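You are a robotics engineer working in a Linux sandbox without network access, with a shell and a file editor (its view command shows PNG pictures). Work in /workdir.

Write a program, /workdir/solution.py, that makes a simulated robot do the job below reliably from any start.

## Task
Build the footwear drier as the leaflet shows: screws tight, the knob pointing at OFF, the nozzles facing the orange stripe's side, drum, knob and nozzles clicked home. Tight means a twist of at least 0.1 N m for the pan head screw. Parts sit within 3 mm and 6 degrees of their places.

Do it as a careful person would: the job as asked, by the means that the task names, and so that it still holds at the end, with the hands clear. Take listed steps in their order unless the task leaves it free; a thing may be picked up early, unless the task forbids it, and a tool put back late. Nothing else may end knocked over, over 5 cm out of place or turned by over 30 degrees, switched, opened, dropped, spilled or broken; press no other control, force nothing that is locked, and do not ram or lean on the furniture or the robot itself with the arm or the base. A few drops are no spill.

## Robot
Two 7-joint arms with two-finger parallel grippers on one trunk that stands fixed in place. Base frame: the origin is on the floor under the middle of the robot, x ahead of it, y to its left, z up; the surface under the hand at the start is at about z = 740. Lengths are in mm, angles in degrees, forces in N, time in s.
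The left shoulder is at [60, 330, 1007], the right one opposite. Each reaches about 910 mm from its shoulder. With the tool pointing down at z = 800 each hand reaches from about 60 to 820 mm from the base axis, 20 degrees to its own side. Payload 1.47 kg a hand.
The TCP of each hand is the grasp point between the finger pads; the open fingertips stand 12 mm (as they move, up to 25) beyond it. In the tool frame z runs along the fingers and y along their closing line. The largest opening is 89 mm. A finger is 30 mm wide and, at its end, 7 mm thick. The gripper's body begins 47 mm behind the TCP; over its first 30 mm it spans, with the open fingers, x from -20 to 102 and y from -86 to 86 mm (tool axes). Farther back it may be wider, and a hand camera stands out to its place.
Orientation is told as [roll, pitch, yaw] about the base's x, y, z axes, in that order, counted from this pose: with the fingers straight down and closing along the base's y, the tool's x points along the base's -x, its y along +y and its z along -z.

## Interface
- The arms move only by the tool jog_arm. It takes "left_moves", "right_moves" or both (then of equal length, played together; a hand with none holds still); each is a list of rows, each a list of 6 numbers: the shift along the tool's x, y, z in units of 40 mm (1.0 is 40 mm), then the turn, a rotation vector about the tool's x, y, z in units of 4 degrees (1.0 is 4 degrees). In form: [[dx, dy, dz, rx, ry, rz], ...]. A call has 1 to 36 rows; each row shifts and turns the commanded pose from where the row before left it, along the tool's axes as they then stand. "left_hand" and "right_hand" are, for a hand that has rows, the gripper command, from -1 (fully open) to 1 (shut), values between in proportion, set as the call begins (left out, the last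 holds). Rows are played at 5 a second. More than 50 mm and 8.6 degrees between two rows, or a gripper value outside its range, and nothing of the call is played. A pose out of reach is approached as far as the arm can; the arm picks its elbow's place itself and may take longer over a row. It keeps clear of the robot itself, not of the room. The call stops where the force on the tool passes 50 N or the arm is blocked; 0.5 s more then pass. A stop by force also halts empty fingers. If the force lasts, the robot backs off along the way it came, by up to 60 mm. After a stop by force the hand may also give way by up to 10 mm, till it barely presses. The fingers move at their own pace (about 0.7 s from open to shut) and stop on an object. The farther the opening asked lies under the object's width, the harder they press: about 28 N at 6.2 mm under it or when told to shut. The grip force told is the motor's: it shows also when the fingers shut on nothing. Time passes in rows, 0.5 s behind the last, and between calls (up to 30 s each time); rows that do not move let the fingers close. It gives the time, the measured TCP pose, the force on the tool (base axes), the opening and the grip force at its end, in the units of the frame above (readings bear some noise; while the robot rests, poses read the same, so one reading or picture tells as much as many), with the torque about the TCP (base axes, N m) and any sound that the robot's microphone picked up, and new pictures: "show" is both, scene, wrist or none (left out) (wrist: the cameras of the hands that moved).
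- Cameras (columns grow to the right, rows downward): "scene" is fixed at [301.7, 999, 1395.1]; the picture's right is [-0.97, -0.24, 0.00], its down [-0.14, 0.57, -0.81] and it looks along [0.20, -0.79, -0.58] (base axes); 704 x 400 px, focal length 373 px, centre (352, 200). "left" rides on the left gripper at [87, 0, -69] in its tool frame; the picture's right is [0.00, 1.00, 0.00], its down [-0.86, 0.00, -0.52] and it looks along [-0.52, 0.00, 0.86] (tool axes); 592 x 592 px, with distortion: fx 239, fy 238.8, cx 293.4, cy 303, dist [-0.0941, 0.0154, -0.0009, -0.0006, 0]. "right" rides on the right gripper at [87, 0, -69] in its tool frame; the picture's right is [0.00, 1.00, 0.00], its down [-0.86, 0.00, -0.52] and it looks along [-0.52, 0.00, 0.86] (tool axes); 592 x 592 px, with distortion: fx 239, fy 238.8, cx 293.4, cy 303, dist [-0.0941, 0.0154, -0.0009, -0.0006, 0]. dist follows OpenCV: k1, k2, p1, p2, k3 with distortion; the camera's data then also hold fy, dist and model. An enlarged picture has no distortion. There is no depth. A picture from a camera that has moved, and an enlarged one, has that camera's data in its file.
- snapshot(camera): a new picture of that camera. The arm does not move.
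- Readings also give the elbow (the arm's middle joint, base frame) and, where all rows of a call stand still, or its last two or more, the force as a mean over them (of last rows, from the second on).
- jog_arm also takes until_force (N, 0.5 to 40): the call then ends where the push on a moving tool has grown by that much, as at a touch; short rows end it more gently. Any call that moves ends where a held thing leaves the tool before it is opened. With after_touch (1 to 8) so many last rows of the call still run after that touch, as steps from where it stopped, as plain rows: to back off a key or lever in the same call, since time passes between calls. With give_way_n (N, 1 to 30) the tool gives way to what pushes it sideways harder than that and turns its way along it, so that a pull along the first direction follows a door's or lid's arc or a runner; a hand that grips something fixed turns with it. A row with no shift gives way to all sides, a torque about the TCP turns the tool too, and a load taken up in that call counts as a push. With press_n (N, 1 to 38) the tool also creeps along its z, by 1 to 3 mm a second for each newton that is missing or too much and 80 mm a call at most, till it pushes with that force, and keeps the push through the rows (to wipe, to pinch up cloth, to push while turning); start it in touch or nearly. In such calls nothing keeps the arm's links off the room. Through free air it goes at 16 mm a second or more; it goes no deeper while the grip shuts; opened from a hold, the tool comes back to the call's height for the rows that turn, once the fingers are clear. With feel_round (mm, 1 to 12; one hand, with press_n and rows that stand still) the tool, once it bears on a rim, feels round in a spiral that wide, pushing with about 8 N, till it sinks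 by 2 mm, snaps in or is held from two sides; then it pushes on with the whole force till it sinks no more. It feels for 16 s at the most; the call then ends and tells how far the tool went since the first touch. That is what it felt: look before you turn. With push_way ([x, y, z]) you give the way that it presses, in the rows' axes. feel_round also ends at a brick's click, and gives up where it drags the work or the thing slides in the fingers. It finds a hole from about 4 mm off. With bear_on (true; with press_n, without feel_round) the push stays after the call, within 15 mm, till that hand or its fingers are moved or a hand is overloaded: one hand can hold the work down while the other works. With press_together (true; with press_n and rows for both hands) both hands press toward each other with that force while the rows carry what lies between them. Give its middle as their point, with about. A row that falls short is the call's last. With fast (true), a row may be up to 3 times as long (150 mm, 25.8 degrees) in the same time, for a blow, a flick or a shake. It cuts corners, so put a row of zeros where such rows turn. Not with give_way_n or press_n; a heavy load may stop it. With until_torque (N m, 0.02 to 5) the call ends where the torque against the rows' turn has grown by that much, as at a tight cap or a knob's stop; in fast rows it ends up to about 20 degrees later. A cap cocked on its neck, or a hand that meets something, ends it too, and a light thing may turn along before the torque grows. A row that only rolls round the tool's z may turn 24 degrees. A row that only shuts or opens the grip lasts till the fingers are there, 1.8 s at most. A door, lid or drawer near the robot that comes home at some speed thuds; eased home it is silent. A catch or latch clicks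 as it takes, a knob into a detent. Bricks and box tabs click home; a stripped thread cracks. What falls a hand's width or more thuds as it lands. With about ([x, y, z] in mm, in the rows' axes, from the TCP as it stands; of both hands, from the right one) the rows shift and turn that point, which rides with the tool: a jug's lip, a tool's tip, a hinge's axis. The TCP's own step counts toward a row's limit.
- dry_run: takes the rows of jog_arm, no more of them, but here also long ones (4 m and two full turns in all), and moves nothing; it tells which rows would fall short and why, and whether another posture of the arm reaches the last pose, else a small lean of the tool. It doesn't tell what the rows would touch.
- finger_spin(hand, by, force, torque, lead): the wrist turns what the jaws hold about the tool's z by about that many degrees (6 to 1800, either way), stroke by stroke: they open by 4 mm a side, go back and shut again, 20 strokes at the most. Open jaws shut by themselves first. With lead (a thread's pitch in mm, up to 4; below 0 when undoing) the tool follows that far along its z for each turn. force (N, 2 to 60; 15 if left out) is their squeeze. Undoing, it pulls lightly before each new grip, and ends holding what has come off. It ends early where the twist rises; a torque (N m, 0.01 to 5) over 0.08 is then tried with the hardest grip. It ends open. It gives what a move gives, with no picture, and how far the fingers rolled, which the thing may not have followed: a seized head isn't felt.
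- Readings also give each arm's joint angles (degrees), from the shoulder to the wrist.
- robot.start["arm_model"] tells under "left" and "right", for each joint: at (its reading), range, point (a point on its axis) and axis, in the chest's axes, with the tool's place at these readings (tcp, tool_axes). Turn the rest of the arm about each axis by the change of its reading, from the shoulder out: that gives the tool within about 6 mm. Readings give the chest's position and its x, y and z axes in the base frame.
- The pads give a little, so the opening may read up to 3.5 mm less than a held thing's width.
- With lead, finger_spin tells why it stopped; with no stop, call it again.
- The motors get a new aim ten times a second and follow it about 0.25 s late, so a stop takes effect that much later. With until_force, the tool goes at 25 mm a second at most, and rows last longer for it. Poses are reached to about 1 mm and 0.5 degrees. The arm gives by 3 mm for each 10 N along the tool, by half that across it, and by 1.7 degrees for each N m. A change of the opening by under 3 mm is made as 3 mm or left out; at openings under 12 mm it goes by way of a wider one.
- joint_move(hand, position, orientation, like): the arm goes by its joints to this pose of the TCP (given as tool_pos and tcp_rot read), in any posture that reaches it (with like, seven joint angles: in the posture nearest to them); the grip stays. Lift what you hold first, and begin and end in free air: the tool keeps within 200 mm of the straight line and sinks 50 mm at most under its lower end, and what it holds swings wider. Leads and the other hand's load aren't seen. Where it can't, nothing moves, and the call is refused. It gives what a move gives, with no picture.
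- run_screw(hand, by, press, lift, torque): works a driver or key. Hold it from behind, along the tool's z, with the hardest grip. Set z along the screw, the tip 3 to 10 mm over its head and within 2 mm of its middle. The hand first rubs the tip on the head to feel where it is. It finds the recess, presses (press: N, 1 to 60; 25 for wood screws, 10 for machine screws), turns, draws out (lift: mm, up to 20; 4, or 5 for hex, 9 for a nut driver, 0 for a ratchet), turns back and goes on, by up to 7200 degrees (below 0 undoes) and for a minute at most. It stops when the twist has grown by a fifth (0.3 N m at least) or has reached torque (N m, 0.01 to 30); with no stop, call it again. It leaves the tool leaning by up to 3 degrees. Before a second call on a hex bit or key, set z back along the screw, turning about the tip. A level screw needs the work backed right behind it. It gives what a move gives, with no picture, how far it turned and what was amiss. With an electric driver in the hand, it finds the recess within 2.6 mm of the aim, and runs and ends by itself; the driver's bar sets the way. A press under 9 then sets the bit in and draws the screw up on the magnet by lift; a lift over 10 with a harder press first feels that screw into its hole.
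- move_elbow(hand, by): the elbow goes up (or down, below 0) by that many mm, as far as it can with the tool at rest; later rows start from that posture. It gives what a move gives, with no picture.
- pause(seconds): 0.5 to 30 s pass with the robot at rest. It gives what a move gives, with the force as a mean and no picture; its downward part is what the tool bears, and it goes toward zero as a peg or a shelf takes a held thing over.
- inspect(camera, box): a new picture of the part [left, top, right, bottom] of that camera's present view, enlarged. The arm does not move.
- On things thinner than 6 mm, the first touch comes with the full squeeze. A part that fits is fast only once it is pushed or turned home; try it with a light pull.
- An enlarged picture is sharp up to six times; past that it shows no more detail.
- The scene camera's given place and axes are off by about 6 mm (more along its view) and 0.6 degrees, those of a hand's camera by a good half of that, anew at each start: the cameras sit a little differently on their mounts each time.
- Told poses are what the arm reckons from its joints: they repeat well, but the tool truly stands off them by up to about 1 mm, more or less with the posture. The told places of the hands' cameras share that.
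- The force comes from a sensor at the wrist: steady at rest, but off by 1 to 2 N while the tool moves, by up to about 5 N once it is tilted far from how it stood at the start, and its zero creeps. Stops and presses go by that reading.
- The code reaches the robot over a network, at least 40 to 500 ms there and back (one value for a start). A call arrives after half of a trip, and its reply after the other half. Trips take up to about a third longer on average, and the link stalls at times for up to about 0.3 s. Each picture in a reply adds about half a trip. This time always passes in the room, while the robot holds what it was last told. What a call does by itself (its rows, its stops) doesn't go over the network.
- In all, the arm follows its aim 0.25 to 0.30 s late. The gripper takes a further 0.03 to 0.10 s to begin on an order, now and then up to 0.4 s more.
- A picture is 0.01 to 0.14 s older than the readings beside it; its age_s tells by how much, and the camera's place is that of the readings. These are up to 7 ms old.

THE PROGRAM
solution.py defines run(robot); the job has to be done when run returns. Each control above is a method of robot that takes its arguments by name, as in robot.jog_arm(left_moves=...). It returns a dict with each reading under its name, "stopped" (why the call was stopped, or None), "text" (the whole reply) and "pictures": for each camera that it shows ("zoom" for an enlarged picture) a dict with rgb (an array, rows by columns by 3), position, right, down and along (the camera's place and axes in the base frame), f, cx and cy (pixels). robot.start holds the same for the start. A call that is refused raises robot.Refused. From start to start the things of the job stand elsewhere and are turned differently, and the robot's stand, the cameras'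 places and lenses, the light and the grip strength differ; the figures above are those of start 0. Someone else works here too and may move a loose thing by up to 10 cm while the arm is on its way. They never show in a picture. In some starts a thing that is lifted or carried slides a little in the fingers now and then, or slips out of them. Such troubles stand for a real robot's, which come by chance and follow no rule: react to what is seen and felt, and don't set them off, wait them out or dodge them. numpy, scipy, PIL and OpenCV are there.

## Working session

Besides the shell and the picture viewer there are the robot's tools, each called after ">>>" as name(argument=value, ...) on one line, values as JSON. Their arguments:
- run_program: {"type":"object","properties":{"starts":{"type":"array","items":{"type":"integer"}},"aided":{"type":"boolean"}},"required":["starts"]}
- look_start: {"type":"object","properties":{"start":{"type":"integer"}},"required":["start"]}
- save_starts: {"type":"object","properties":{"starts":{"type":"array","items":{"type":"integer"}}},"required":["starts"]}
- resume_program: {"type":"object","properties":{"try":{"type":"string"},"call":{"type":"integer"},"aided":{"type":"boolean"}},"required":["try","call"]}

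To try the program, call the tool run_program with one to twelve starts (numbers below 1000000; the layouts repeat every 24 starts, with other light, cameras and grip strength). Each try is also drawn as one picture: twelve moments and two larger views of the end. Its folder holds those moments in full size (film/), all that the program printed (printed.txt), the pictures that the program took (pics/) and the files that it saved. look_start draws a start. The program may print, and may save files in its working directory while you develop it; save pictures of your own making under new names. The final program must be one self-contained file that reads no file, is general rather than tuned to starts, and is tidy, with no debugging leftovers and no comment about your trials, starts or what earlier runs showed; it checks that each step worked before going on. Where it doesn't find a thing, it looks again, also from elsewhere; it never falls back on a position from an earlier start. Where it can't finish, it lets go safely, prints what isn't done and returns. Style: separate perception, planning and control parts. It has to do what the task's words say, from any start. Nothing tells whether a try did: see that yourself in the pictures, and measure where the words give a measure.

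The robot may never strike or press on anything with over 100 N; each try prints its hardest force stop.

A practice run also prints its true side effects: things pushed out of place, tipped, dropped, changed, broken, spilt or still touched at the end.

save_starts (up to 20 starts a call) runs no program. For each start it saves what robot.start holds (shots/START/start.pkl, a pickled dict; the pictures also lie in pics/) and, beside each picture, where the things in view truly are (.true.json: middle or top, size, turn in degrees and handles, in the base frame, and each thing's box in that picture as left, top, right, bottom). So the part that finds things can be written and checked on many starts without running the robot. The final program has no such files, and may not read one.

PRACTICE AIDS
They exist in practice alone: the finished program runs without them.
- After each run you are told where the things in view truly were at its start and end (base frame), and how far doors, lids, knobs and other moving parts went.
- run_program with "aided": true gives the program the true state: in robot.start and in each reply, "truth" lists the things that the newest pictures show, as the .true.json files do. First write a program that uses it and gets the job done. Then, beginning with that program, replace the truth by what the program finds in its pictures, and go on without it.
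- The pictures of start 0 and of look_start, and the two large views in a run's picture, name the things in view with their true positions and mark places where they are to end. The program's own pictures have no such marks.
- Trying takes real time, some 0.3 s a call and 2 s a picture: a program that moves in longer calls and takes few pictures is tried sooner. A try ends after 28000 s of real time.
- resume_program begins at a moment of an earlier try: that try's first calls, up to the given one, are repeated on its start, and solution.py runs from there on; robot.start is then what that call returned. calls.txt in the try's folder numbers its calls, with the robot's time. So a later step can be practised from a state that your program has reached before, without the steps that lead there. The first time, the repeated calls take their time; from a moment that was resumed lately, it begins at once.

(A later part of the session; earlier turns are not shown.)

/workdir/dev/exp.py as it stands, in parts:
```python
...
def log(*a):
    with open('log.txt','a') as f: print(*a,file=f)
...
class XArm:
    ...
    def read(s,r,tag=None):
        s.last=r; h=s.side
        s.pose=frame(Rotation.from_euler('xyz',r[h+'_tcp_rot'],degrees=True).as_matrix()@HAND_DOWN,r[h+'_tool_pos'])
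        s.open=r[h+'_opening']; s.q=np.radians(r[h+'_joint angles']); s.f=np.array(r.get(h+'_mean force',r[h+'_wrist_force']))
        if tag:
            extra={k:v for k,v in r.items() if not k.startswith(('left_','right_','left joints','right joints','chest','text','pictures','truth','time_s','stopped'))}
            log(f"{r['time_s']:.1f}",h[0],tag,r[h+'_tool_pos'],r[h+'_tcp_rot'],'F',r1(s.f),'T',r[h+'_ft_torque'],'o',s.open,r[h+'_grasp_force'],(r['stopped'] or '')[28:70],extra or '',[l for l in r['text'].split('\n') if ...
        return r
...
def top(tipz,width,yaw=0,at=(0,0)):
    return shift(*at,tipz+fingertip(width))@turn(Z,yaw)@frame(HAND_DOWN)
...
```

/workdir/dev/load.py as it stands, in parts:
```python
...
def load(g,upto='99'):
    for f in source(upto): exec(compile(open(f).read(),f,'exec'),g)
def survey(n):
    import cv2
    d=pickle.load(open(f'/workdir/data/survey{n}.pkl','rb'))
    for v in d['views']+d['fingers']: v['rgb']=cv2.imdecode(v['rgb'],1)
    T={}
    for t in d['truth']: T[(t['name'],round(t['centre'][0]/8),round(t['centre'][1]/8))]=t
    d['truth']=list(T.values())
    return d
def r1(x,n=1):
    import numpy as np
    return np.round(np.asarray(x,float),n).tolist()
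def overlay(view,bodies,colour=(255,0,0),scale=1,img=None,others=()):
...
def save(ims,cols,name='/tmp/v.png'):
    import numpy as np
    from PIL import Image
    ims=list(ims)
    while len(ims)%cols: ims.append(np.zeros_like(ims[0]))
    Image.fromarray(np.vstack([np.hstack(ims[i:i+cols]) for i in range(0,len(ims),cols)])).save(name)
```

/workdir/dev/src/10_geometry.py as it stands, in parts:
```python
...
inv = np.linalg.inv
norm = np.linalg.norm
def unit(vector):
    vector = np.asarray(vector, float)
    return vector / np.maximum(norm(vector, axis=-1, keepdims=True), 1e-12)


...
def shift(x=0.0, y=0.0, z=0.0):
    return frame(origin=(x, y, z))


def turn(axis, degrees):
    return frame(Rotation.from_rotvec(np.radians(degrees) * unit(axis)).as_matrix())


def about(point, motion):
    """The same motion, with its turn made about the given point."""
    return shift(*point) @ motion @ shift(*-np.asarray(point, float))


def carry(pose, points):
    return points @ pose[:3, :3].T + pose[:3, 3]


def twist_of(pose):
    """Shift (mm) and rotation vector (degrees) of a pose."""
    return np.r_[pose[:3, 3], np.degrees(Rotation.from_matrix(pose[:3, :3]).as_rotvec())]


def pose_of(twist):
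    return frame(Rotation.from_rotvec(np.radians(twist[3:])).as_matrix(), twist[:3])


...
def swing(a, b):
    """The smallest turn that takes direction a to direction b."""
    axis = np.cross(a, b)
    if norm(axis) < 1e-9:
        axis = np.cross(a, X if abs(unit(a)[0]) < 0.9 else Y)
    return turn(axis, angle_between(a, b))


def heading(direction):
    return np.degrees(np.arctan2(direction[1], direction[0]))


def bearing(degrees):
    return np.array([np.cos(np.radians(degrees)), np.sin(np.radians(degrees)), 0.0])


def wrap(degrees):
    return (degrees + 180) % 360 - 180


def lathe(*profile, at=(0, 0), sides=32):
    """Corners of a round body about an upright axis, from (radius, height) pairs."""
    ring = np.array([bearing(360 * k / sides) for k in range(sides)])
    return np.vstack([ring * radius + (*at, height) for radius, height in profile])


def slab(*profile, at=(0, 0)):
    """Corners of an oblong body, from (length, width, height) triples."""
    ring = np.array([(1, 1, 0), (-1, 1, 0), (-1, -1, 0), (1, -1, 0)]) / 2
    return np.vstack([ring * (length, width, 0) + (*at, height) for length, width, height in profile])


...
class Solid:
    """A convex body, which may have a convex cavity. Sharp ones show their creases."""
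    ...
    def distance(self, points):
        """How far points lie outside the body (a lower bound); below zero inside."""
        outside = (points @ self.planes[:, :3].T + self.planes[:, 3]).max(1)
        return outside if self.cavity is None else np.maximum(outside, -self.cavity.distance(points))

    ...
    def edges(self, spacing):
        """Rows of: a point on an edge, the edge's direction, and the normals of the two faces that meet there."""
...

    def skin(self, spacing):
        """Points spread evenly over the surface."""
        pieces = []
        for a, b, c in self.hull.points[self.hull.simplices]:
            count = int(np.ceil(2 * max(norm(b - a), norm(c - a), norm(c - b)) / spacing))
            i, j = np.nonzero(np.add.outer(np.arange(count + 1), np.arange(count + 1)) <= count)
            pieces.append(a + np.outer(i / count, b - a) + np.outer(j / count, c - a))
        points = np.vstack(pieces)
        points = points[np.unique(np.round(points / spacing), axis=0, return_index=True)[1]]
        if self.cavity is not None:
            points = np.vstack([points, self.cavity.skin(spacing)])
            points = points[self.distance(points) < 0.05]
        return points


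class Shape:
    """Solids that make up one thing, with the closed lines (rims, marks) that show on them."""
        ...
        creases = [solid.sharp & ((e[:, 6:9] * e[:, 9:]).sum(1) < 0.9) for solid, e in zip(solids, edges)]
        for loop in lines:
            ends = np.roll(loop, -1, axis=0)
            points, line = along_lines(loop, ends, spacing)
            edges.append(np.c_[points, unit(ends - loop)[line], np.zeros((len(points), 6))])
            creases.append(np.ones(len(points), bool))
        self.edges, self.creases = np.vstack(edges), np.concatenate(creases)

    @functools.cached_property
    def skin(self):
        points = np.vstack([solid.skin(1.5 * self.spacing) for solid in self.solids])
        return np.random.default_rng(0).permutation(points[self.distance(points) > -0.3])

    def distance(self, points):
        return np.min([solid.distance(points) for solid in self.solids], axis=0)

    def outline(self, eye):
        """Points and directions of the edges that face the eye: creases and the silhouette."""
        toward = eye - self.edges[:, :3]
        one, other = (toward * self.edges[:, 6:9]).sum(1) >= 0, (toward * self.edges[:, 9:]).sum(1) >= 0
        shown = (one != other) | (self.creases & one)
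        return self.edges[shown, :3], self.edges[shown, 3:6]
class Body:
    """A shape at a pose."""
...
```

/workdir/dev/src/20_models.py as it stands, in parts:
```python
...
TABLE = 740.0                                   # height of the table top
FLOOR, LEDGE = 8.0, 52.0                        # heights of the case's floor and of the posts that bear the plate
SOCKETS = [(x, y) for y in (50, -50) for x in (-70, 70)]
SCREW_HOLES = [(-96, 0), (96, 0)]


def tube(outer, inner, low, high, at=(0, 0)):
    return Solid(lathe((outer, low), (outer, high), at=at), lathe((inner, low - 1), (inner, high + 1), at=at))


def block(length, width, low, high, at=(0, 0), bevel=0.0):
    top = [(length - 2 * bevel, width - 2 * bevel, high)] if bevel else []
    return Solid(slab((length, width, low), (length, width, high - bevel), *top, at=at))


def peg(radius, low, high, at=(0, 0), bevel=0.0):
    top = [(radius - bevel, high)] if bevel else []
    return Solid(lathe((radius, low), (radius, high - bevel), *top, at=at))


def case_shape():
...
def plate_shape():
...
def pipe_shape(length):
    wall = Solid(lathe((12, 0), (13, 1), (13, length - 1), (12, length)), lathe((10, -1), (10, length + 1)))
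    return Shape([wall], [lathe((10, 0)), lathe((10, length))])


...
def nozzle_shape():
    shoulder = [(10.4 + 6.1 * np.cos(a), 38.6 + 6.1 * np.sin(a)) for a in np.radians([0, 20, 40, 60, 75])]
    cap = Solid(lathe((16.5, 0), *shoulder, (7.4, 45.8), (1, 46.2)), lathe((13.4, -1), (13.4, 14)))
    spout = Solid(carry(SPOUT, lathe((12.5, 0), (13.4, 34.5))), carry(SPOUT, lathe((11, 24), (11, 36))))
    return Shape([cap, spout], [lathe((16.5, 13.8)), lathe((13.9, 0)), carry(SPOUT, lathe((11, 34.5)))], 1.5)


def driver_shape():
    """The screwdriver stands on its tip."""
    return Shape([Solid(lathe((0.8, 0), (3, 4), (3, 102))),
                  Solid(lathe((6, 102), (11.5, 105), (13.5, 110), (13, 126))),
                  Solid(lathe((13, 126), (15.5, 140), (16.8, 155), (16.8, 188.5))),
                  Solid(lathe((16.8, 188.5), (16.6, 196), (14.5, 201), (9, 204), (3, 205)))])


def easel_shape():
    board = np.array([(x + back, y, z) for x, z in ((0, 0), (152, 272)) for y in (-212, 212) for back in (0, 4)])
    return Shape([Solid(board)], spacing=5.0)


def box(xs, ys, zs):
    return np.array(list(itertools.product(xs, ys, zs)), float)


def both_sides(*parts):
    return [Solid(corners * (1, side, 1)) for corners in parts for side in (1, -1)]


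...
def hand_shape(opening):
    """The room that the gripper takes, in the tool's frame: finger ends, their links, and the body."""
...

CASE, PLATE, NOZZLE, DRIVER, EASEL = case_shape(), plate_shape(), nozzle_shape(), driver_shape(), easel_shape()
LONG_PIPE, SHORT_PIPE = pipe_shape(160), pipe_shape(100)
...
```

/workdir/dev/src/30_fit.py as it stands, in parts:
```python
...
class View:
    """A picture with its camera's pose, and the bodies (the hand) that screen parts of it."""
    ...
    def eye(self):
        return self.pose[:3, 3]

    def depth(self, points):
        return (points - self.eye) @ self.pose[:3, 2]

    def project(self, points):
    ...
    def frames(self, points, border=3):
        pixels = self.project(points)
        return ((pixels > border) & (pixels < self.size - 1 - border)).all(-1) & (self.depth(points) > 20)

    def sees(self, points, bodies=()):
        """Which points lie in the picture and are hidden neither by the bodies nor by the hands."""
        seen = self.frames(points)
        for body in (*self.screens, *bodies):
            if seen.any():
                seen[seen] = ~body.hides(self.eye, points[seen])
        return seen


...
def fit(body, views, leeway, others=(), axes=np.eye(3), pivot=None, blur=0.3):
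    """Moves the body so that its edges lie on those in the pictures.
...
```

View /tmp/v.png

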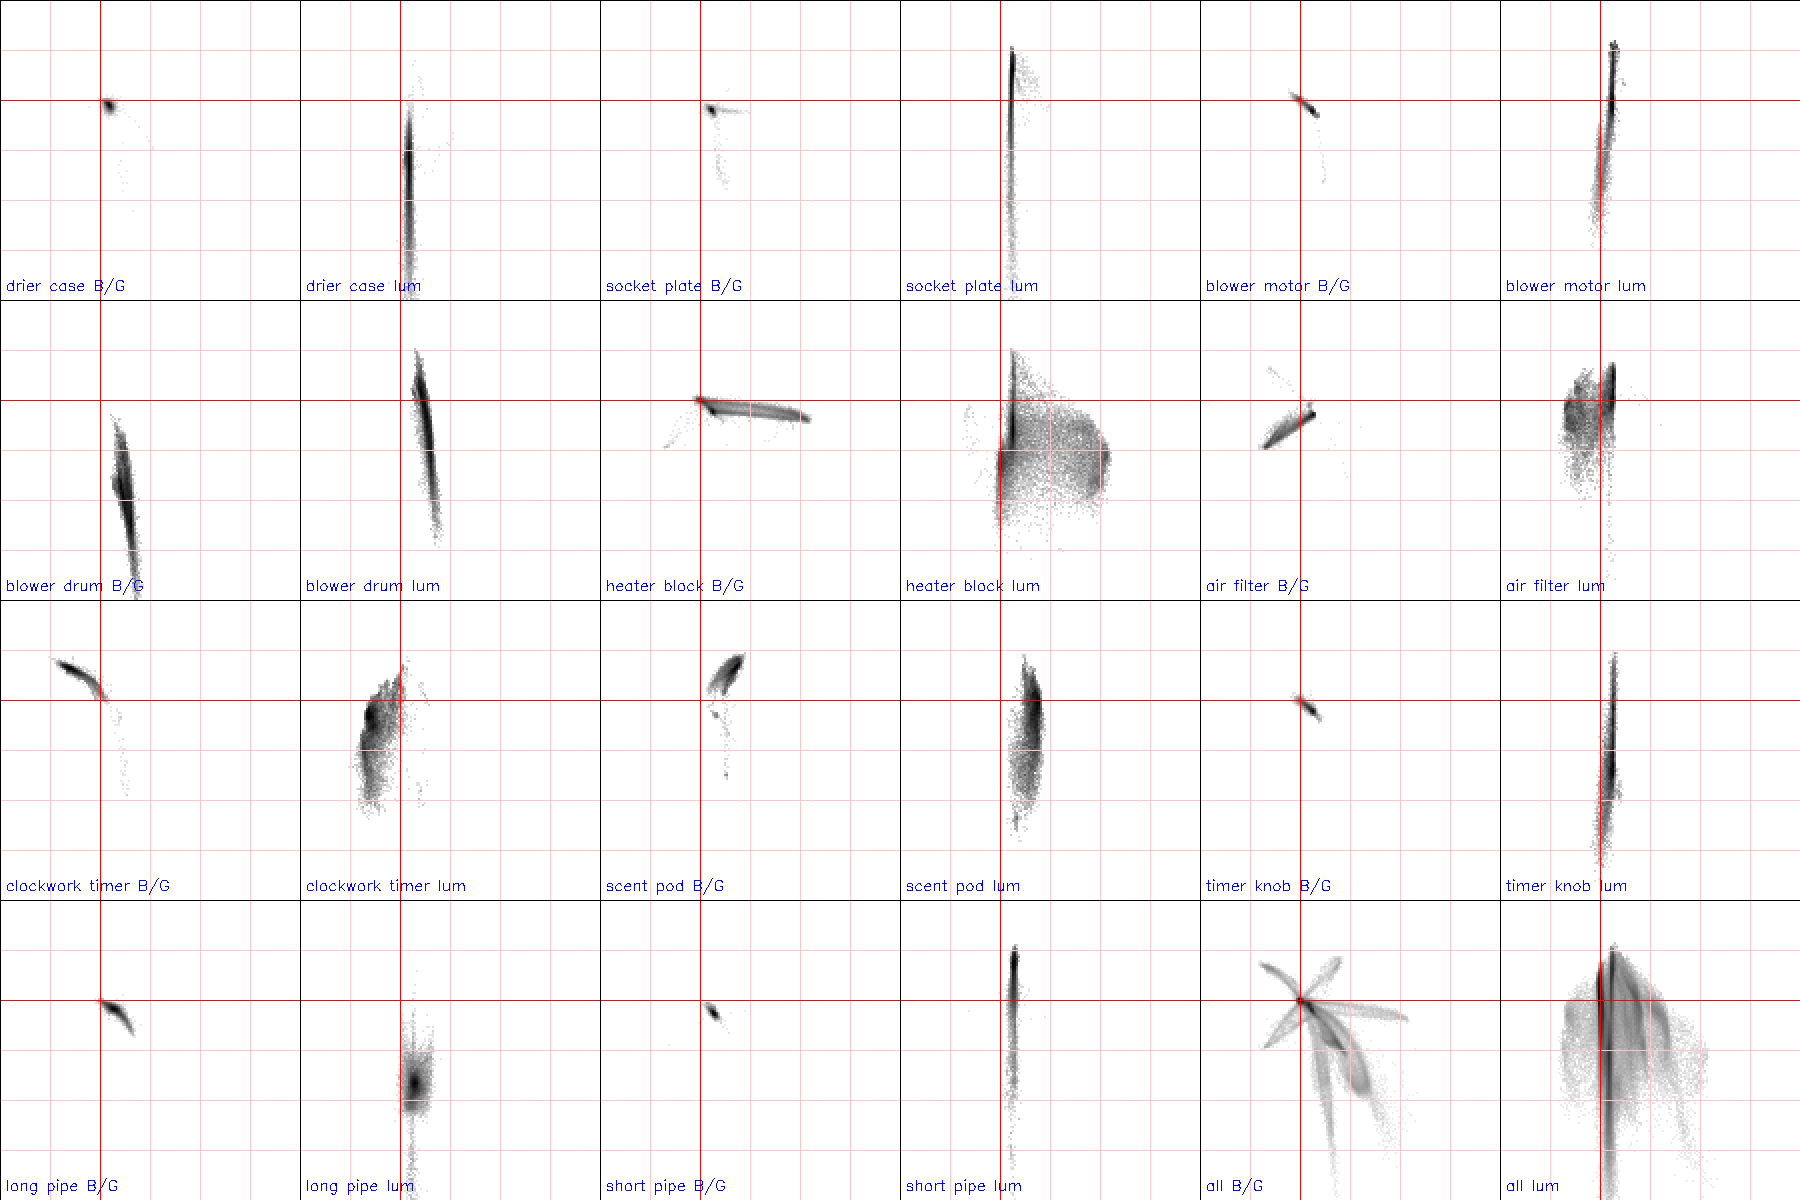

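```bash
cd /workdir && cat > dev/src/25_kinds.py <<'E'


class Kind:
    """What is known of one sort of thing.

    colours   the colour labels that it shows
    spins     the turns that leave it as it is
    downs     its directions that point down where it can be set on the table; odd_downs, where else it may rest
    pinches   where fingers can take it: (point between them, their closing line, width)
    decks     the heights of its flat tops, on which other things may lie
    marks     points on or beside it that show other colours, and these colours
    """

    def __init__(self, name, shape, colours, spins=(np.eye(4),), downs=(-Z,), odd_downs=(), pinches=(), decks=(),
                 marks=None):
        self.name, self.shape, self.colours = name, shape, colours.split()
        self.spins, self.pinches, self.decks, self.marks = np.array(spins), pinches, decks, marks
        self.heart = shape.skin.mean(0)
        self.stands = [self._rests(down) for down in downs]
        self.rests = np.vstack(self.stands + [self._rests(down) for down in odd_downs])

    def _rests(self, down):
        """The poses in which it rests with that direction down and its heart over the origin, at every heading."""
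        rest = swing(down, -Z)
        rest = shift(*-carry(rest, self.heart)[:2], -carry(rest, self.shape.corners)[:, 2].min()) @ rest
        alike = sum(np.allclose(spin[:3, :3] @ down, down) for spin in self.spins)
        return np.array([turn(Z, yaw) @ rest for yaw in np.arange(0, 360 / alike - 1, 15)])

    def nearest_spin(self, pose, to):
        """Of the poses that look the same as the given one, the one that is turned most like another."""
        poses = pose @ self.spins
        return poses[np.argmax((poses[:, :3, :3] * to[:3, :3]).sum((1, 2)))]


def spins_of(count):
    return [turn(Z, 360 * k / count) for k in range(count)]


def across(width, *heights, line=Y):
    return [((0, 0, height), line, width) for height in heights]


def pipe_kind(name, length, colours):
    spins = [spin @ about((0, 0, length / 2), turn(X, flip)) for flip in (0, 180) for spin in ROUND]
    return Kind(name, pipe_shape(length), colours, spins, odd_downs=[X],
                pinches=across(26, length - 8, length - 22, length - 45))


ROUND = spins_of(24)
CASE = Kind("case", case_shape(), "dark grey", decks=[FLOOR], pinches=[
    *(((x, y, 48), Y, 4) for x in (-60, 0, 60) for y in (-83, 83)),
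    *(((x, y, 48), X, 4) for x in (-108, 108) for y in (-40, 40))])
PLATE = Kind("plate", plate_shape(), "pale grey", decks=[6], pinches=[((0, 45, 11), Y, 38)])
MOTOR = Kind("motor", Shape([peg(18, 0, 21, bevel=1), peg(2, 21, 31)], spacing=1.5), "pale grey dark", ROUND, (-Z, X),
             pinches=across(36, 15))
DRUM = Kind("drum", drum_shape(), "yellow", ROUND, (-Z, X, Z), pinches=across(52, 9))
HEATER = Kind("heater", heater_shape(), "red grey dark pale", spins_of(2), (-Z, X, Y),
              pinches=across(50, 28) + across(22, 28, line=X), marks=(box((-7, 7), (-22, 22), (5, 20, 35)), "red"))
FILTER = Kind("filter", Shape([block(70, 8, 0, 41, bevel=1)], spacing=1.5), "green pale grey", spins_of(2), (-Z, Y),
              pinches=across(70, 29, line=X) + across(8, 31), marks=(box((-33, 0, 33), (0,), (3, 20, 39)), "green"))
TIMER = Kind("timer", Shape([block(40, 40, 0, 33.5, bevel=0.8), peg(3, 33.5, 63)], spacing=1.5), "blue", spins_of(4),
             (-Z, X), pinches=across(40, 23))
POD = Kind("pod", Shape([peg(15, 0, 24, bevel=2)], spacing=1.5), "purple", ROUND, (-Z, X), [Z], across(30, 17))
KNOB = Kind("knob", knob_shape(), "dark grey", downs=(-Z, X, -X), odd_downs=(Z, Y, -Y),
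            pinches=[((0, 0, 8), bearing(angle), 31.8) for angle in range(0, 180, 15)],
            marks=(box((0,), (3, 5, 7, 9, 11), (17,)), "pale grey"))
SCREW = Kind("screw", screw_shape(), "grey dark pale", ROUND, [unit((1, 0, -0.19))], (-Z, Z),
             across(11, 18) + across(20, 10, line=Z))
LONG_PIPE, SHORT_PIPE = pipe_kind("long pipe", 160, "dark"), pipe_kind("short pipe", 100, "pale grey")
NOZZLE = Kind("nozzle", nozzle_shape(), "orange", downs=(-Z, bearing(-4.6), bearing(184.6)),
              pinches=across(33, 16, 28, line=X) + [((0, -10, 21.5), Y, 53)])
DRIVER = Kind("screwdriver", driver_shape(), "yellow dark", ROUND, pinches=across(32, 180))
JIG = Kind("jig", jig_shape(), "wood orange", decks=[11.5, 19.7])
RACK = Kind("rack", Shape([block(250, 60, 0, 10)] + [peg(9, 10, 32, (x, 0), 2) for x in (-96, -32, 32, 96)]),
            "wood orange", spins_of(2), decks=[10])
EASEL = Kind("leaflet", easel_shape(), "pale grey", marks=(np.vstack([
    box((-10, -30), np.linspace(-200, 200, 9), (0,)), box((0, 10, 20), (-240, -224, 224, 240), (0,))]), "table"))

INVENTORY = [EASEL, CASE, PLATE, RACK, JIG, DRIVER, *[LONG_PIPE] * 2, *[SHORT_PIPE] * 2, *[NOZZLE] * 4, *[HEATER] * 2,
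             FILTER, TIMER, DRUM, POD, MOTOR, KNOB, *[SCREW] * 2]


class Thing(Body):
    """A thing on the table. One that is built in rides on its base."""

    def __init__(self, kind, pose):
        self.kind, self.shape, self.base, self.local = kind, kind.shape, None, pose

    @property
    def pose(self):
        return self.local if self.base is None else self.base.pose @ self.local

    @pose.setter
    def pose(self, pose):
        self.local = pose if self.base is None else inv(self.base.pose) @ pose

    @property
    def heart(self):
        return carry(self.pose, self.kind.heart)

    def ride_on(self, base):
        pose = self.pose
        self.base = base
        self.pose = pose
E
python3 - <<'E'
s=open('/workdir/dev/src/20_models.py').read()
a=s.index('CASE, PLATE, NOZZLE, DRIVER')
s=s[:a].rstrip()+'\n'
s=s.replace('def driver_shape():','''def drum_shape():
    cup = Solid(lathe((26, 0), (26, 17)), lathe((21, 2.7), (21, 18)))
    return Shape([cup, peg(7, 2.7, 17)], [lathe((21, 17))], 1.5)


def heater_shape():
    fins = Solid(slab((22, 37, 0), (22, 37, 39)), sharp=False)
    return Shape([fins] + [block(22, 6.5, 0, 40, (0, y)) for y in (-21.75, 21.75)], spacing=1.5)


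def knob_shape():
    """Its pointer points along y."""
    return Shape([peg(15.9, 0, 12), peg(15, 12, 16.7, bevel=1.3)], [slab((3.5, 13, 17), at=(0, 7))], 1.0)


def screw_shape():
    return Shape([Solid(lathe((2.2, 0), (2.8, 0.7), (2.8, 16))), peg(5.5, 16, 20, bevel=1)], spacing=0.7)


def jig_shape():
    post = Solid(slab((34, 33.5, 11.5), (34, 33.5, 84.5), at=HOLSTER), lathe((4, 11.5), (4, 86), at=HOLSTER))
    holes = [lathe((3.5, 19.7), at=(-28.5, y)) for y in (-30, 10)]
    return Shape([block(95, 110, 0, 11.5), block(38, 80, 11.5, 19.7, (-28.5, -10)), post], holes)


def driver_shape():''')
s=s.replace('SCREW_HOLES = [(-96, 0), (96, 0)]\n','SCREW_HOLES = [(-96, 0), (96, 0)]\nHOLSTER = (28, 33)                              # the hole in the jig\'s post, in which the screwdriver stands\n')
# box() before use
a=s.index('def box('); b=s.index('def both_sides'); boxdef=s[a:b]; s=s[:a]+s[b:]
s=s.replace('def tube(',boxdef+'def tube(')
open('/workdir/dev/src/20_models.py','w').write(s)
E
cat > dev/src/35_search.py <<'E'


# Each colour's hues, as the logarithms of red to green and of blue to green, counted from the table's own.
HUES = {"table": [(0, 0), (-0.06, 0.05)], "grey": [(0.09, -0.06), (0.15, -0.15)],
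        "blue": [(-0.2, 0.2), (-0.35, 0.33)], "purple": [(0.22, 0.22), (0.38, 0.42)],
        "red": [(0.5, -0.12), (0.9, -0.15)], "green": [(-0.08, -0.26), (-0.3, -0.42)],
        "yellow": [(0.19, -0.6), (0.27, -1.0), (0.33, -1.6)], "wood": [(0.33, -0.42), (0.42, -0.55)],
        "orange": [(0.58, -0.72), (0.66, -0.95), (0.9, -1.4)]}
COLOURS = [*HUES, "dark", "pale"]


def is_one_of(labels, colours):
    return np.array([colour in colours for colour in COLOURS])[labels]


def hues_of(view):
    """For each pixel its hue and the logarithm of its brightness."""
    logs = np.log(cv2.GaussianBlur(view.rgb.astype(np.float32), (0, 0), 0.7) + 8)
    return logs[..., ::2] - logs[..., 1:2], logs.mean(2)


def table_hue(views):
    """The commonest hue on the middle of the table."""
    points = box(np.arange(450, 780, 8), np.arange(-300, 700, 8), (TABLE,))
    hues = np.vstack([view.sample(hues_of(view)[0], points[view.sees(points)]) for view in views])
    centre = np.median(hues, axis=0)
    return np.median(hues[norm(hues - centre, axis=1) < 0.06], axis=0)


def label_colours(view, table):
    """Gives each pixel a colour. Greys are graded by their brightness against the table's."""
    hues, light = hues_of(view)
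    owners = np.array([index for index, group in enumerate(HUES.values()) for _ in group], np.uint8)
    known = np.vstack(list(HUES.values())) + table
    labels = owners[(hues @ (2 * known.T) - (known ** 2).sum(1)).argmax(2)]
    bare = is_one_of(labels, ["table"])
    light = light - (np.percentile(light[bare], 60) if bare.mean() > 0.05 else np.log(150))
    grey = is_one_of(labels, ["grey"])
    labels[grey & (light > 0.1)] = COLOURS.index("pale")
    labels[(grey & (light < -0.4)) | (bare & (light < -0.9))] = COLOURS.index("dark")
    view.labels = labels


def silhouette(body, view):
    mask = np.zeros(view.labels.shape, np.uint8)
    for solid in body.shape.solids:
        points = carry(body.pose, solid.frame_points)
        points = points[view.depth(points) > 0.3 * norm(points - view.eye, axis=1)]
        if len(points) > 2:
            cv2.fillConvexPoly(mask, cv2.convexHull(np.rint(view.project(points)).astype(np.int32)), 1)
    return mask


def explained(view, things):
    """The pixels that the hand or the known things account for."""
    rim = np.ones((5, 5), np.uint8)
    mask = np.zeros(view.labels.shape, bool)
    for screen in view.screens:
        mask |= cv2.dilate(silhouette(screen, view), rim) > 0
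    for thing in things:
        shown = silhouette(thing, view)
        outer = cv2.dilate(shown, rim) > 0
        if thing.kind is EASEL or thing.kind is CASE and not thing.base:
            inner = cv2.erode(shown, rim) > 0
        mask |= outer & is_one_of(view.labels, thing.kind.colours)
        mask |= outer & (cv2.erode(shown, rim) == 0) & is_one_of(view.labels, ("grey", "dark", "pale", "wood"))
    return mask
E
python3 - <<'E'
s=open('/workdir/dev/src/35_search.py').read()
s=s.replace('''        if thing.kind is EASEL or thing.kind is CASE and not thing.base:
            inner = cv2.erode(shown, rim) > 0
''','')
s+='''

class Search:
    """Looks for one kind of thing among the known ones, by how well its skin falls on pixels of its colours."""

    def __init__(self, kind, views, known):
        self.kind, self.views, self.known = kind, views, known
        free = [~explained(view, known) for view in views]
        self.skin = self._worth(kind.colours, free)
        self.marks = kind.marks and self._worth(kind.marks[1].split(), free)

    def _worth(self, colours, free):
        maps = [np.where(is_one_of(view.labels, colours), 1.0, np.where(is_one_of(view.labels, ["table"]), -1, -0.3))
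                for view in self.views]
        return [cv2.GaussianBlur((worth * mask).astype(np.float32), (0, 0), 0.8) for worth, mask in zip(maps, free)]

    def _mean(self, maps, points):
        total, count = np.zeros(len(points)), np.zeros(len(points))
        for view, worth in zip(self.views, maps):
            near = np.flatnonzero(view.frames(points.mean(1), -40))
            total[near] += view.sample(worth, points[near]).mean(1)
            count[near] += view.frames(points[near, ::4]).mean(1)
        return total / (count + 0.2)

    def score(self, poses, detail):
        """From -1 (bare table) to 1 for each pose, judged by so many points."""
        score = self._mean(self.skin, carry_all(poses, self.kind.shape.skin[:detail]))
        if self.marks:
            score = 0.7 * score + 0.3 * self._mean(self.marks, carry_all(poses, self.kind.marks[0]))
        return score

    def _likely(self, hearts, most):
        worth = self._mean(self.skin, hearts[:, None])
        best = np.argsort(-worth)[:most]
        return hearts[best[worth[best] > 0.15]]

    def _resting(self, spots):
        """Poses at rest on the table, or on a deck of a known thing, at the spots that show its colours."""
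        floors = [spots]
        for thing in self.known:
            local = carry(inv(thing.pose), spots)[:, :2]
            over = ((local > thing.shape.corners.min(0)[:2]) & (local < thing.shape.corners.max(0)[:2])).all(1)
            floors += [spots[over] + (thing.pose[2, 3] + deck - TABLE) * Z for deck in thing.kind.decks]
        floors, rests = np.vstack(floors), self.kind.rests
        heights = np.round(carry_all(rests, self.kind.heart[None])[:, 0, 2])
        return np.vstack([shifted(rests[heights == height], self._likely(floors + height * Z, 500) - height * Z)
                          for height in np.unique(heights)])

    def _tumbled(self, spots, step):
        """Poses in any orientation, at the places in space that show its colours."""
        hearts = np.vstack([spots + height * Z for height in np.arange(step, 130, step)])
        turns = np.tile(np.eye(4), (2400 // max(len(self.kind.spins), 5), 1, 1))
        turns[:, :3, :3] = Rotation.random(len(turns), 0).as_matrix()
        return shifted(turns @ shift(*-self.kind.heart), self._likely(hearts, 60))

    def _climb(self, poses, step, tumbled):
        """Moves each pose uphill in ever smaller steps."""
        ways = np.eye(6) if tumbled else np.eye(6)[[0, 1, 5]]
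        for size in (0.7, 0.7, 0.5, 0.5, 0.35, 0.35, 0.25, 0.15):
            twists = np.vstack([np.zeros(6), ways, -ways]) * size * (step, step, step, 10, 10, 10)
            hearts = carry_all(poses, self.kind.heart[None])[:, 0]
            trials = np.array([pose_of(twist) for twist in twists]) @ moved(poses, -hearts)[:, None]
            trials = moved(trials, hearts[:, None])
            scores = self.score(trials.reshape(-1, 4, 4), 200).reshape(len(poses), -1)
            poses = trials[np.arange(len(poses)), scores.argmax(1)]
        return poses, scores.max(1)

    def _distinct(self, poses, scores, most):
        """The best poses that differ from each other in place or in turn."""
        kept = []
        for _ in range(most):
            if len(poses):
                kept.append(poses[scores.argmax()])
                hearts = carry_all(np.r_[kept[-1:], poses], self.kind.heart[None])[:, 0]
                alike = np.einsum("sij,nij->ns", (kept[-1] @ self.kind.spins)[:, :3, :3], poses[:, :3, :3]).max(1)
                other = (norm(hearts[1:] - hearts[0], axis=1) > 0.4 * self.kind.shape.radius) | (alike < 2.85)
                poses, scores = poses[other], scores[other]
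        return np.array(kept)

    def _fits_in(self, pose):
        skin = carry(pose, self.kind.shape.skin[:200])
        return skin[:, 2].min() > TABLE - 4 and all(
            np.mean(thing.shape.distance(carry(inv(thing.pose), skin)) < -2) < 0.1 for thing in self.known)

    def best(self, region, tumbled=False):
        """The likeliest pose within the region (a test of points on the table) and its merit, from 0 to 1."""
        step = max(2.5, self.kind.shape.radius / 6)
        spots = box(np.arange(250, 1250, step), np.arange(-700, 1150, step), (TABLE,))
        spots = spots[region(spots)]
        poses = self._tumbled(spots, step) if tumbled else self._resting(spots)
        if not len(poses):
            return None, 0.0
        poses, scores = self._climb(self._distinct(poses, self.score(poses, 50), 16), step, tumbled)
        keep = (scores > scores.max() - 0.15) & [self._fits_in(pose) for pose in poses]
        leeway = (1.5, 1.5, 1.5, 3, 3, 3) if tumbled else (1.5, 1.5, 0.5, 0.01, 0.01, 100 / self.kind.shape.radius)
        results = [(None, 0.0)]
        for pose in self._distinct(poses[keep], scores[keep], 5):
            pose, support = fit(Body(self.kind.shape, pose), self.views, leeway, self.known)
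            results.append((pose, 0.5 * (self.score(pose[None], 200)[0] + support)))
        return max(results, key=lambda result: result[1])


def table_outline(views):
    """The corners of the table top."""
    xs, ys = np.arange(150, 1400, 6), np.arange(-800, 1300, 6)
    points = box(xs, ys, (TABLE,))
    bare = sum(view.sample(is_one_of(view.labels, ["table"]), points) for view in views) > 0
    bare = cv2.morphologyEx(bare.reshape(len(xs), -1).astype(np.uint8), cv2.MORPH_OPEN, np.ones((9, 9), np.uint8))
    _, parts, sizes, _ = cv2.connectedComponentsWithStats(bare)
    large = 1 + np.flatnonzero(sizes[1:, 4] > 0.1 * sizes[1:, 4].max())
    return cv2.boxPoints(cv2.minAreaRect(points[np.isin(parts.ravel(), large), :2].astype(np.float32)))
'''
open('/workdir/dev/src/35_search.py','w').write(s)
s=open('/workdir/dev/src/10_geometry.py').read()
s=s.replace('''def twist_of(pose):''','''def carry_all(poses, points):
    """The points as each of the poses carries them."""
    return points @ poses[:, :3, :3].transpose(0, 2, 1) + poses[:, None, :3, 3]


def moved(poses, shifts):
    """The poses, each moved by its own shift."""
    poses = poses + np.zeros(np.shape(shifts)[:-1] + (4, 4))
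    poses[..., :3, 3] += shifts
    return poses


def shifted(poses, shifts):
    """Each of the poses moved by each of the shifts."""
    return moved(poses, shifts[:, None]).reshape(-1, 4, 4)


def twist_of(pose):''')
s=s.replace('''    def skin(self, spacing):
        """Points spread evenly''','''    @functools.cached_property
    def frame_points(self):
        return np.vstack([self.corners, self.edges(25)[:, :3]])

    def skin(self, spacing):
        """Points spread evenly''')
open('/workdir/dev/src/10_geometry.py','w').write(s)
s=open('/workdir/dev/src/30_fit.py').read()
s=s.replace('''    def sees(self, points''','''    def sample(self, image, points):
        """The image's values where the points show; zero outside the picture."""
        pixels = np.rint(self.project(points)).astype(int)
        inside = ((pixels >= 0) & (pixels < self.size)).all(-1) & (self.depth(points) > 20)
        pixels = pixels * inside[..., None]
        values = image[pixels[..., 1], pixels[..., 0]]
        values[~inside] = 0
        return values

    def sees(self, points''')
open('/workdir/dev/src/30_fit.py','w').write(s)
E
cat > /tmp/det.py <<'E'
import sys; sys.path.insert(0,'/workdir/dev')
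from load import *
t=time.time(); load(globals(),'35'); print('load',time.time()-t)
M=pickle.load(open('/workdir/data/mounts.pkl','rb'))
N={'drier case':CASE,'socket plate':PLATE,'blower motor':MOTOR,'blower drum':DRUM,'heater block':HEATER,'air filter':FILTER,'clockwork timer':TIMER,'scent pod':POD,'timer knob':KNOB,'long pipe':LONG_PIPE,'short pipe':SHORT_PIPE,'pan head screw':SCREW,'air nozzle':NOZZLE}
for n in map(int,sys.argv[1:]):
    d=survey(n); t0=time.time()
    vs=[View(p,p['tool']@M[n],[Body(hand_shape(89),p['tool'])]) for p in d['views'][:6]]
    hue=table_hue(vs)
    for v in vs: label_colours(v,hue)
    corners=table_outline(vs); print(n,'table',r1(corners,0))
    pl=ConvexHull(corners).equations
    region=lambda p:(p[:,:2]@pl[:,:2].T+pl[:,2]).max(1)<0
    known=[]
    for kind in INVENTORY:
        t=time.time(); S=Search(kind,vs,known); pose,m=S.best(region)
        if pose is None: print('  ',kind.name,'none'); continue
        th=Thing(kind,pose); known.append(th)
        c=[x for x in d['truth'] if N[x['name']] is kind]; e=''
        if c:
            x=min(c,key=lambda x:norm(x['centre']-th.centre)); e=r1(th.centre-x['centre'],0),round(wrap(heading(pose[:3,0])-x['yaw']))
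        print('  ',kind.name,r1(th.centre,0),r1(pose[:3,2]),round(m,2),round(S.score(pose[None],200)[0],2),e,'%.1fs'%(time.time()-t))
    print('total',time.time()-t0)
pal=np.array([(100,150,200),(128,128,128),(0,0,255),(160,0,200),(255,0,0),(0,200,0),(255,255,0),(200,160,100),(255,120,0),(0,0,0),(255,255,255)],np.uint8)
save([overlay(v,known,scale=1.5)[:600] for v in vs[2:6:2]]+[cv2.resize(pal[v.labels],None,fx=1.5,fy=1.5,interpolation=0)[:600] for v in vs[2:6:2]],2)
E
python3 /tmp/det.py 1
```

```text
load 3.819145441055298
1 table [[360.0, 880.0], [360.0, -476.0], [1074.0, -476.0], [1074.0, 880.0]]
   leaflet [1044.0, 329.0, 876.0] [0.0, 0.0, 1.0] 0.68 1.0  0.4s
   case [683.0, 215.0, 769.0] [-0.0, -0.0, 1.0] 0.78 0.85 ([0.0, 0.0, -0.0], 0) 1.2s
   plate [921.0, 114.0, 755.0] [-0.0, -0.0, 1.0] 0.62 0.87 ([203.0, -345.0, -0.0], -4) 1.7s
   rack [706.0, -91.0, 756.0] [0.0, -0.0, 1.0] 0.64 0.64  0.4s
   jig [472.0, 592.0, 783.0] [-0.0, -0.0, 1.0] 0.74 0.69  0.7s
   screwdriver [492.0, 630.0, 855.0] [-0.0, -0.0, 1.0] 0.69 0.59  0.2s
   long pipe [705.0, -123.0, 830.0] [-0.0, -0.0, 1.0] 0.76 0.67 ([-1.0, -0.0, 0.0], 106) 0.3s
   long pipe [706.0, -187.0, 830.0] [-0.0, -0.0, 1.0] 0.62 0.39 ([-0.0, -0.0, 0.0], 76) 0.3s
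   short pipe [700.0, 491.0, 753.0] [1.0, 0.2, -0.0] 0.64 0.97 ([-8.0, 420.0, -30.0], -1) 1.0s
   short pipe [841.0, 348.0, 753.0] [-0.3, 1.0, -0.0] 0.65 0.96 ([133.0, 277.0, -30.0], 83) 1.0s
   nozzle [647.0, -273.0, 755.0] [-0.8, 0.6, 0.0] 0.58 0.62  1.2s
   nozzle [607.0, -85.0, 764.0] [-0.0, 0.0, 1.0] 0.67 0.49  1.3s
   nozzle [596.0, 44.0, 756.0] [-0.5, -0.9, 0.0] 0.64 0.48  1.1s
   nozzle [446.0, -138.0, 764.0] [0.0, 0.0, 1.0] 0.42 0.47  0.8s
   heater [689.0, 434.0, 750.0] [-0.9, -0.3, 0.0] 0.47 0.6 ([210.0, 286.0, -10.0], 138) 2.9s
   heater [765.0, 428.0, 751.0] [1.0, 0.0, 0.0] 0.51 0.59 ([286.0, 280.0, -9.0], -59) 2.8s
   filter [719.0, 546.0, 743.0] [-0.0, 1.0, -0.0] 0.55 0.54 ([225.0, 496.0, -17.0], -25) 1.6s
   timer [508.0, -40.0, 772.0] [-0.0, 0.0, 1.0] 0.8 0.75 ([-0.0, 1.0, 1.0], 90) 0.8s
   drum [481.0, 226.0, 749.0] [-0.0, -0.0, 1.0] 0.82 0.75 ([-1.0, 1.0, 1.0], -40) 1.0s
   pod [434.0, 403.0, 752.0] [0.0, -0.0, -1.0] 0.68 0.59 ([-1.0, 1.0, -0.0], -13) 1.5s
   motor [847.0, 264.0, 758.0] [0.1, -1.0, -0.0] 0.71 0.93 ([445.0, 105.0, 3.0], -85) 1.8s
   knob [884.0, -485.0, 756.0] [0.3, -0.9, 0.0] 0.68 0.89 ([362.0, -867.0, 8.0], 149) 3.6s
   screw [358.0, -469.0, 744.0] [-0.0, -1.0, 0.2] 0.75 1.12 ([-88.0, -946.0, -0.0], 103) 2.3s
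   screw [981.0, 299.0, 744.0] [0.9, 0.3, 0.2] 0.69 0.9 ([489.0, -253.0, -12.0], -47) 2.7s
total 33.126044034957886
```

View /tmp/v.png

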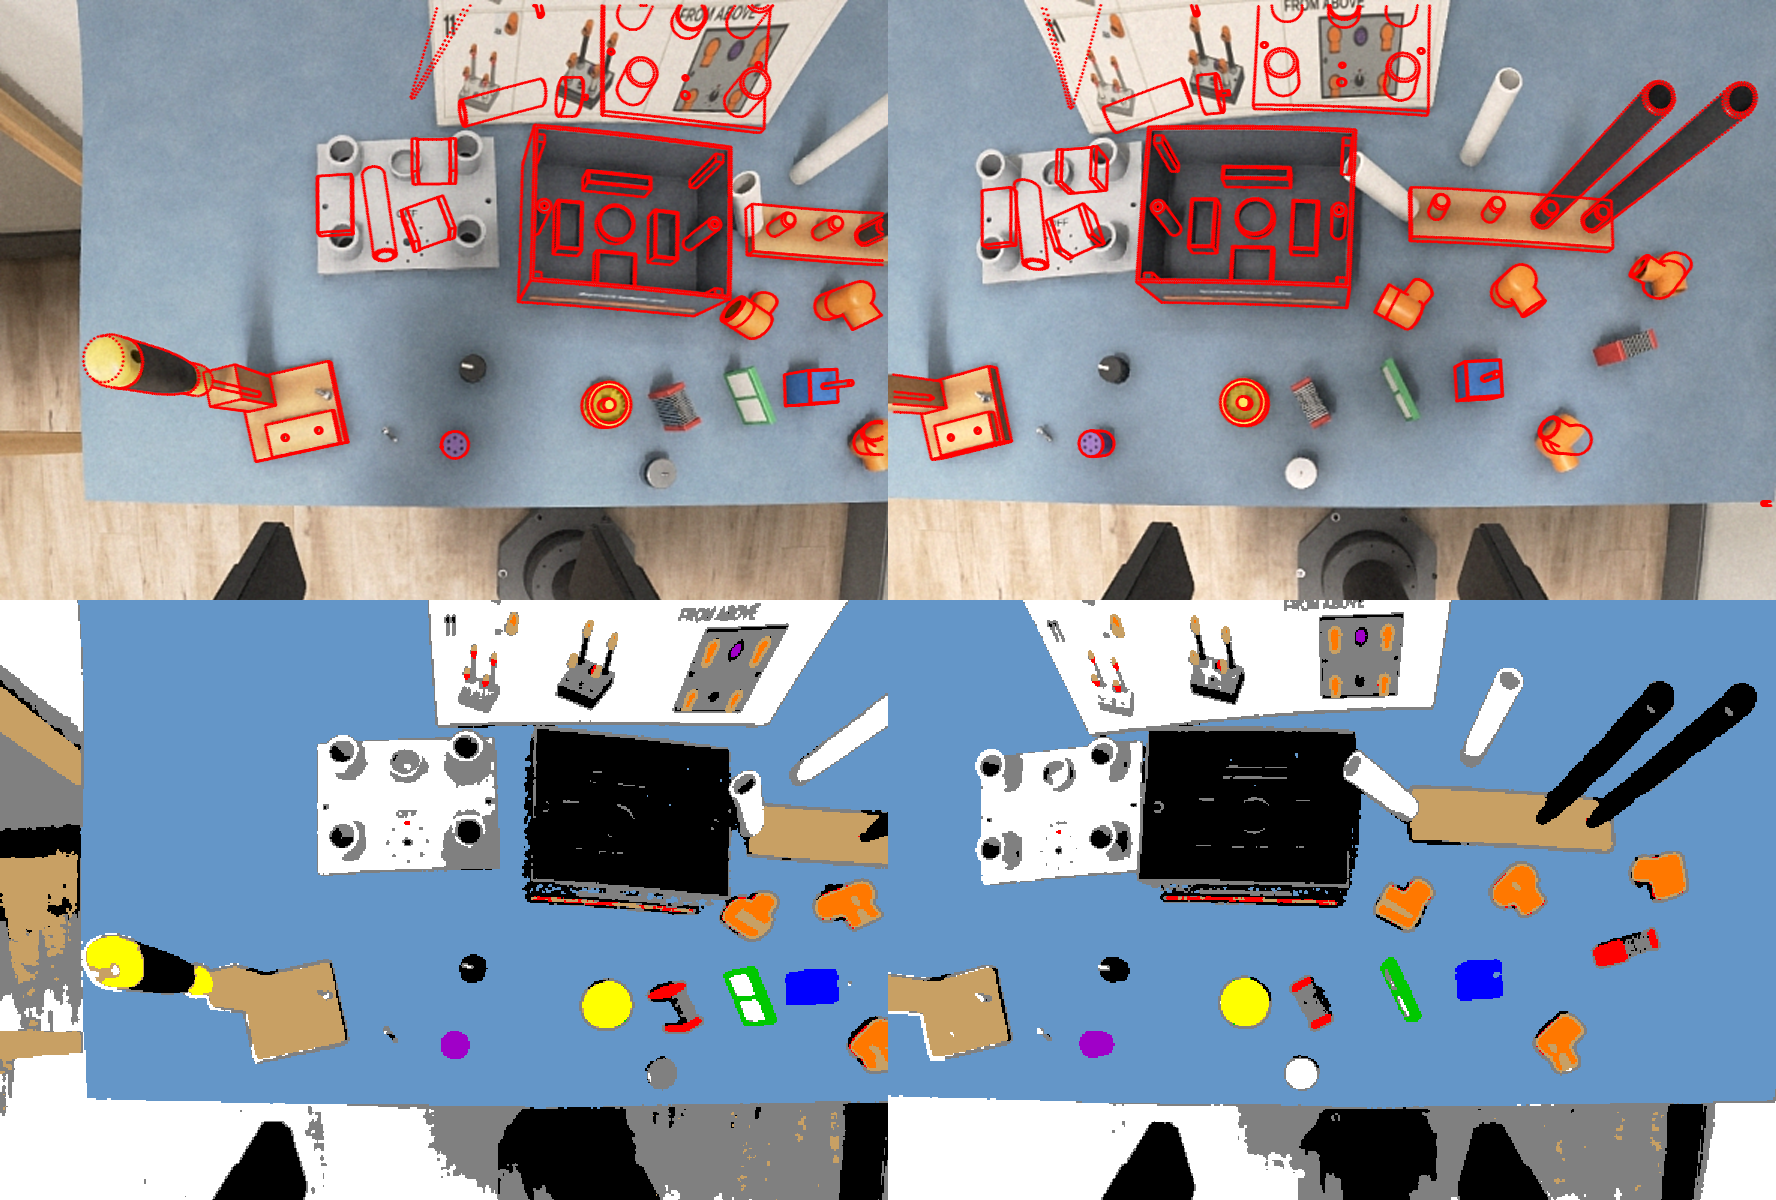

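```bash
cd /workdir && python3 - <<'E'
s=open('/workdir/dev/src/35_search.py').read()
a=s.index('    def _worth('); b=s.index('    def _likely(')
s=s[:a]+'''    def _worth(self, colours, free):
        """For each view, what each pixel says for the thing (real part), and that it was seen (imaginary part)."""
        maps = [np.where(is_one_of(view.labels, colours), 1.0, np.where(is_one_of(view.labels, ["table"]), -1, -0.3))
                for view in self.views]
        return [cv2.GaussianBlur((worth * mask).astype(np.float32), (0, 0), 0.8) + 1j * (0.4 + 0.6 * mask.astype("f"))
                for worth, mask in zip(maps, free)]

    def _mean(self, maps, points):
        total = np.zeros(len(points), complex)
        for view, worth in zip(self.views, maps):
            near = np.flatnonzero(view.frames(points[:, :8].mean(1), -60))
            total[near] += view.sample(worth, points[near]).mean(1)
        return total.real / (total.imag + 0.2)

    def score(self, poses, detail):
        """From -1 (bare table) to 1 for each pose, judged by so many points. Its colours must end round about."""
        skin = self.kind.shape.skin[:detail]
        score = self._mean(self.skin, carry_all(poses, skin))
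        if self.marks:
            score = 0.6 * score + 0.4 * self._mean(self.marks, carry_all(poses, self.kind.marks[0]))
        spokes = skin[::3] - self.kind.heart
        around = self._mean(self.skin, carry_all(poses, self.kind.heart + 1.4 * spokes + 8 * unit(spokes)))
        return score - np.maximum(around - 0.2, 0)

'''+s[b:]
s=s.replace('best[worth[best] > 0.15]]','best[worth[best] > 0.15]]').replace('self._likely(floors + height * Z, 500)','self._likely(floors + height * Z, 30000 // len(rests))')
open('/workdir/dev/src/35_search.py','w').write(s)
s=open('/workdir/dev/src/25_kinds.py').read()
s=s.replace('nozzle_shape(), "orange"','nozzle_shape(), "orange wood"')
s=s.replace('''"table"))

INVENTORY''','''"table"))
EASEL.rests = np.array([turn(Z, yaw) @ EASEL.rests[0] for yaw in range(-40, 41, 8)])      # it faces the robot

INVENTORY''')
open('/workdir/dev/src/25_kinds.py','w').write(s)
E
sed -i 's/max(1)<0/max(1)<-15/' /tmp/det.py
python3 /tmp/det.py 1
```

```text
load 3.6911771297454834
1 table [[360.0, 880.0], [360.0, -476.0], [1074.0, -476.0], [1074.0, 880.0]]
   leaflet [925.0, 135.0, 876.0] [-0.0, -0.0, 1.0] 0.51 0.56  0.5s
   case [683.0, 215.0, 769.0] [-0.0, -0.0, 1.0] 0.78 0.85 ([0.0, 0.0, -0.0], 0) 1.1s
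   plate [718.0, 460.0, 755.0] [0.0, 0.0, 1.0] 0.82 0.84 ([-0.0, 1.0, 0.0], 0) 1.0s
   rack [706.0, -98.0, 756.0] [0.0, 0.0, 1.0] 0.6 0.65  0.4s
   jig [472.0, 592.0, 783.0] [-0.0, -0.0, 1.0] 0.77 0.74  0.7s
   screwdriver [492.0, 630.0, 855.0] [-0.0, -0.0, 1.0] 0.71 0.63  0.2s
   long pipe [705.0, -123.0, 820.0] [-0.0, -0.0, 1.0] 0.72 0.73 ([-1.0, 0.0, -10.0], 106) 0.5s
   long pipe [706.0, -187.0, 820.0] [-0.0, -0.0, 1.0] 0.58 0.5 ([-0.0, -0.0, -10.0], 105) 0.4s
   short pipe [785.0, -41.0, 791.0] [-0.0, -0.0, 1.0] 0.88 0.86 ([0.0, 1.0, 1.0], -149) 1.2s
   short pipe [833.0, 376.0, 754.0] [0.0, 1.0, 0.0] 0.68 0.9 ([125.0, 305.0, -29.0], -102) 1.0s
   nozzle [607.0, -85.0, 764.0] [-0.0, 0.0, 1.0] 0.85 0.86  2.0s
   nozzle [597.0, 44.0, 756.0] [-0.5, -0.9, -0.0] 0.83 0.85  2.0s
   nozzle [644.0, -273.0, 755.0] [1.0, 0.2, -0.0] 0.79 0.82  1.8s
   nozzle [436.0, -146.0, 756.0] [-0.7, 0.7, -0.0] 0.78 0.75  1.5s
   heater [550.0, -220.0, 759.0] [0.0, 0.0, 1.0] 0.75 0.68 ([-1.0, 1.0, -1.0], -1) 2.0s
   heater [485.0, 149.0, 764.0] [0.8, 0.6, -0.0] 0.45 0.34 ([6.0, 1.0, 4.0], -172) 2.4s
   filter [494.0, 51.0, 761.0] [-0.0, -0.0, 1.0] 0.79 0.79 ([-0.0, 1.0, 1.0], 0) 2.2s
   timer [508.0, -40.0, 772.0] [-0.0, 0.0, 1.0] 0.79 0.74 ([-0.0, 1.0, 1.0], 90) 1.0s
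   drum [481.0, 226.0, 749.0] [-0.0, -0.0, 1.0] 0.85 0.81 ([-1.0, 1.0, 1.0], -40) 1.2s
   pod [434.0, 403.0, 752.0] [0.0, -0.0, -1.0] 0.72 0.67 ([-1.0, 1.0, -0.0], -10) 1.3s
   motor [714.0, 50.0, 758.0] [1.0, -0.2, -0.0] 0.6 0.74 ([312.0, -109.0, 3.0], 77) 2.5s
   knob [521.0, 383.0, 749.0] [-0.0, 0.0, 1.0] 0.71 0.67 ([-1.0, 1.0, 1.0], 1) 3.5s
   screw [395.0, 149.0, 751.0] [-0.0, -0.0, 1.0] 0.69 0.93 ([-51.0, -328.0, 7.0], -166) 3.4s
   screw [848.0, 15.0, 746.0] [-0.1, 1.0, 0.2] 0.69 0.84 ([402.0, -462.0, 2.0], -72) 3.2s
total 37.3590350151062
```

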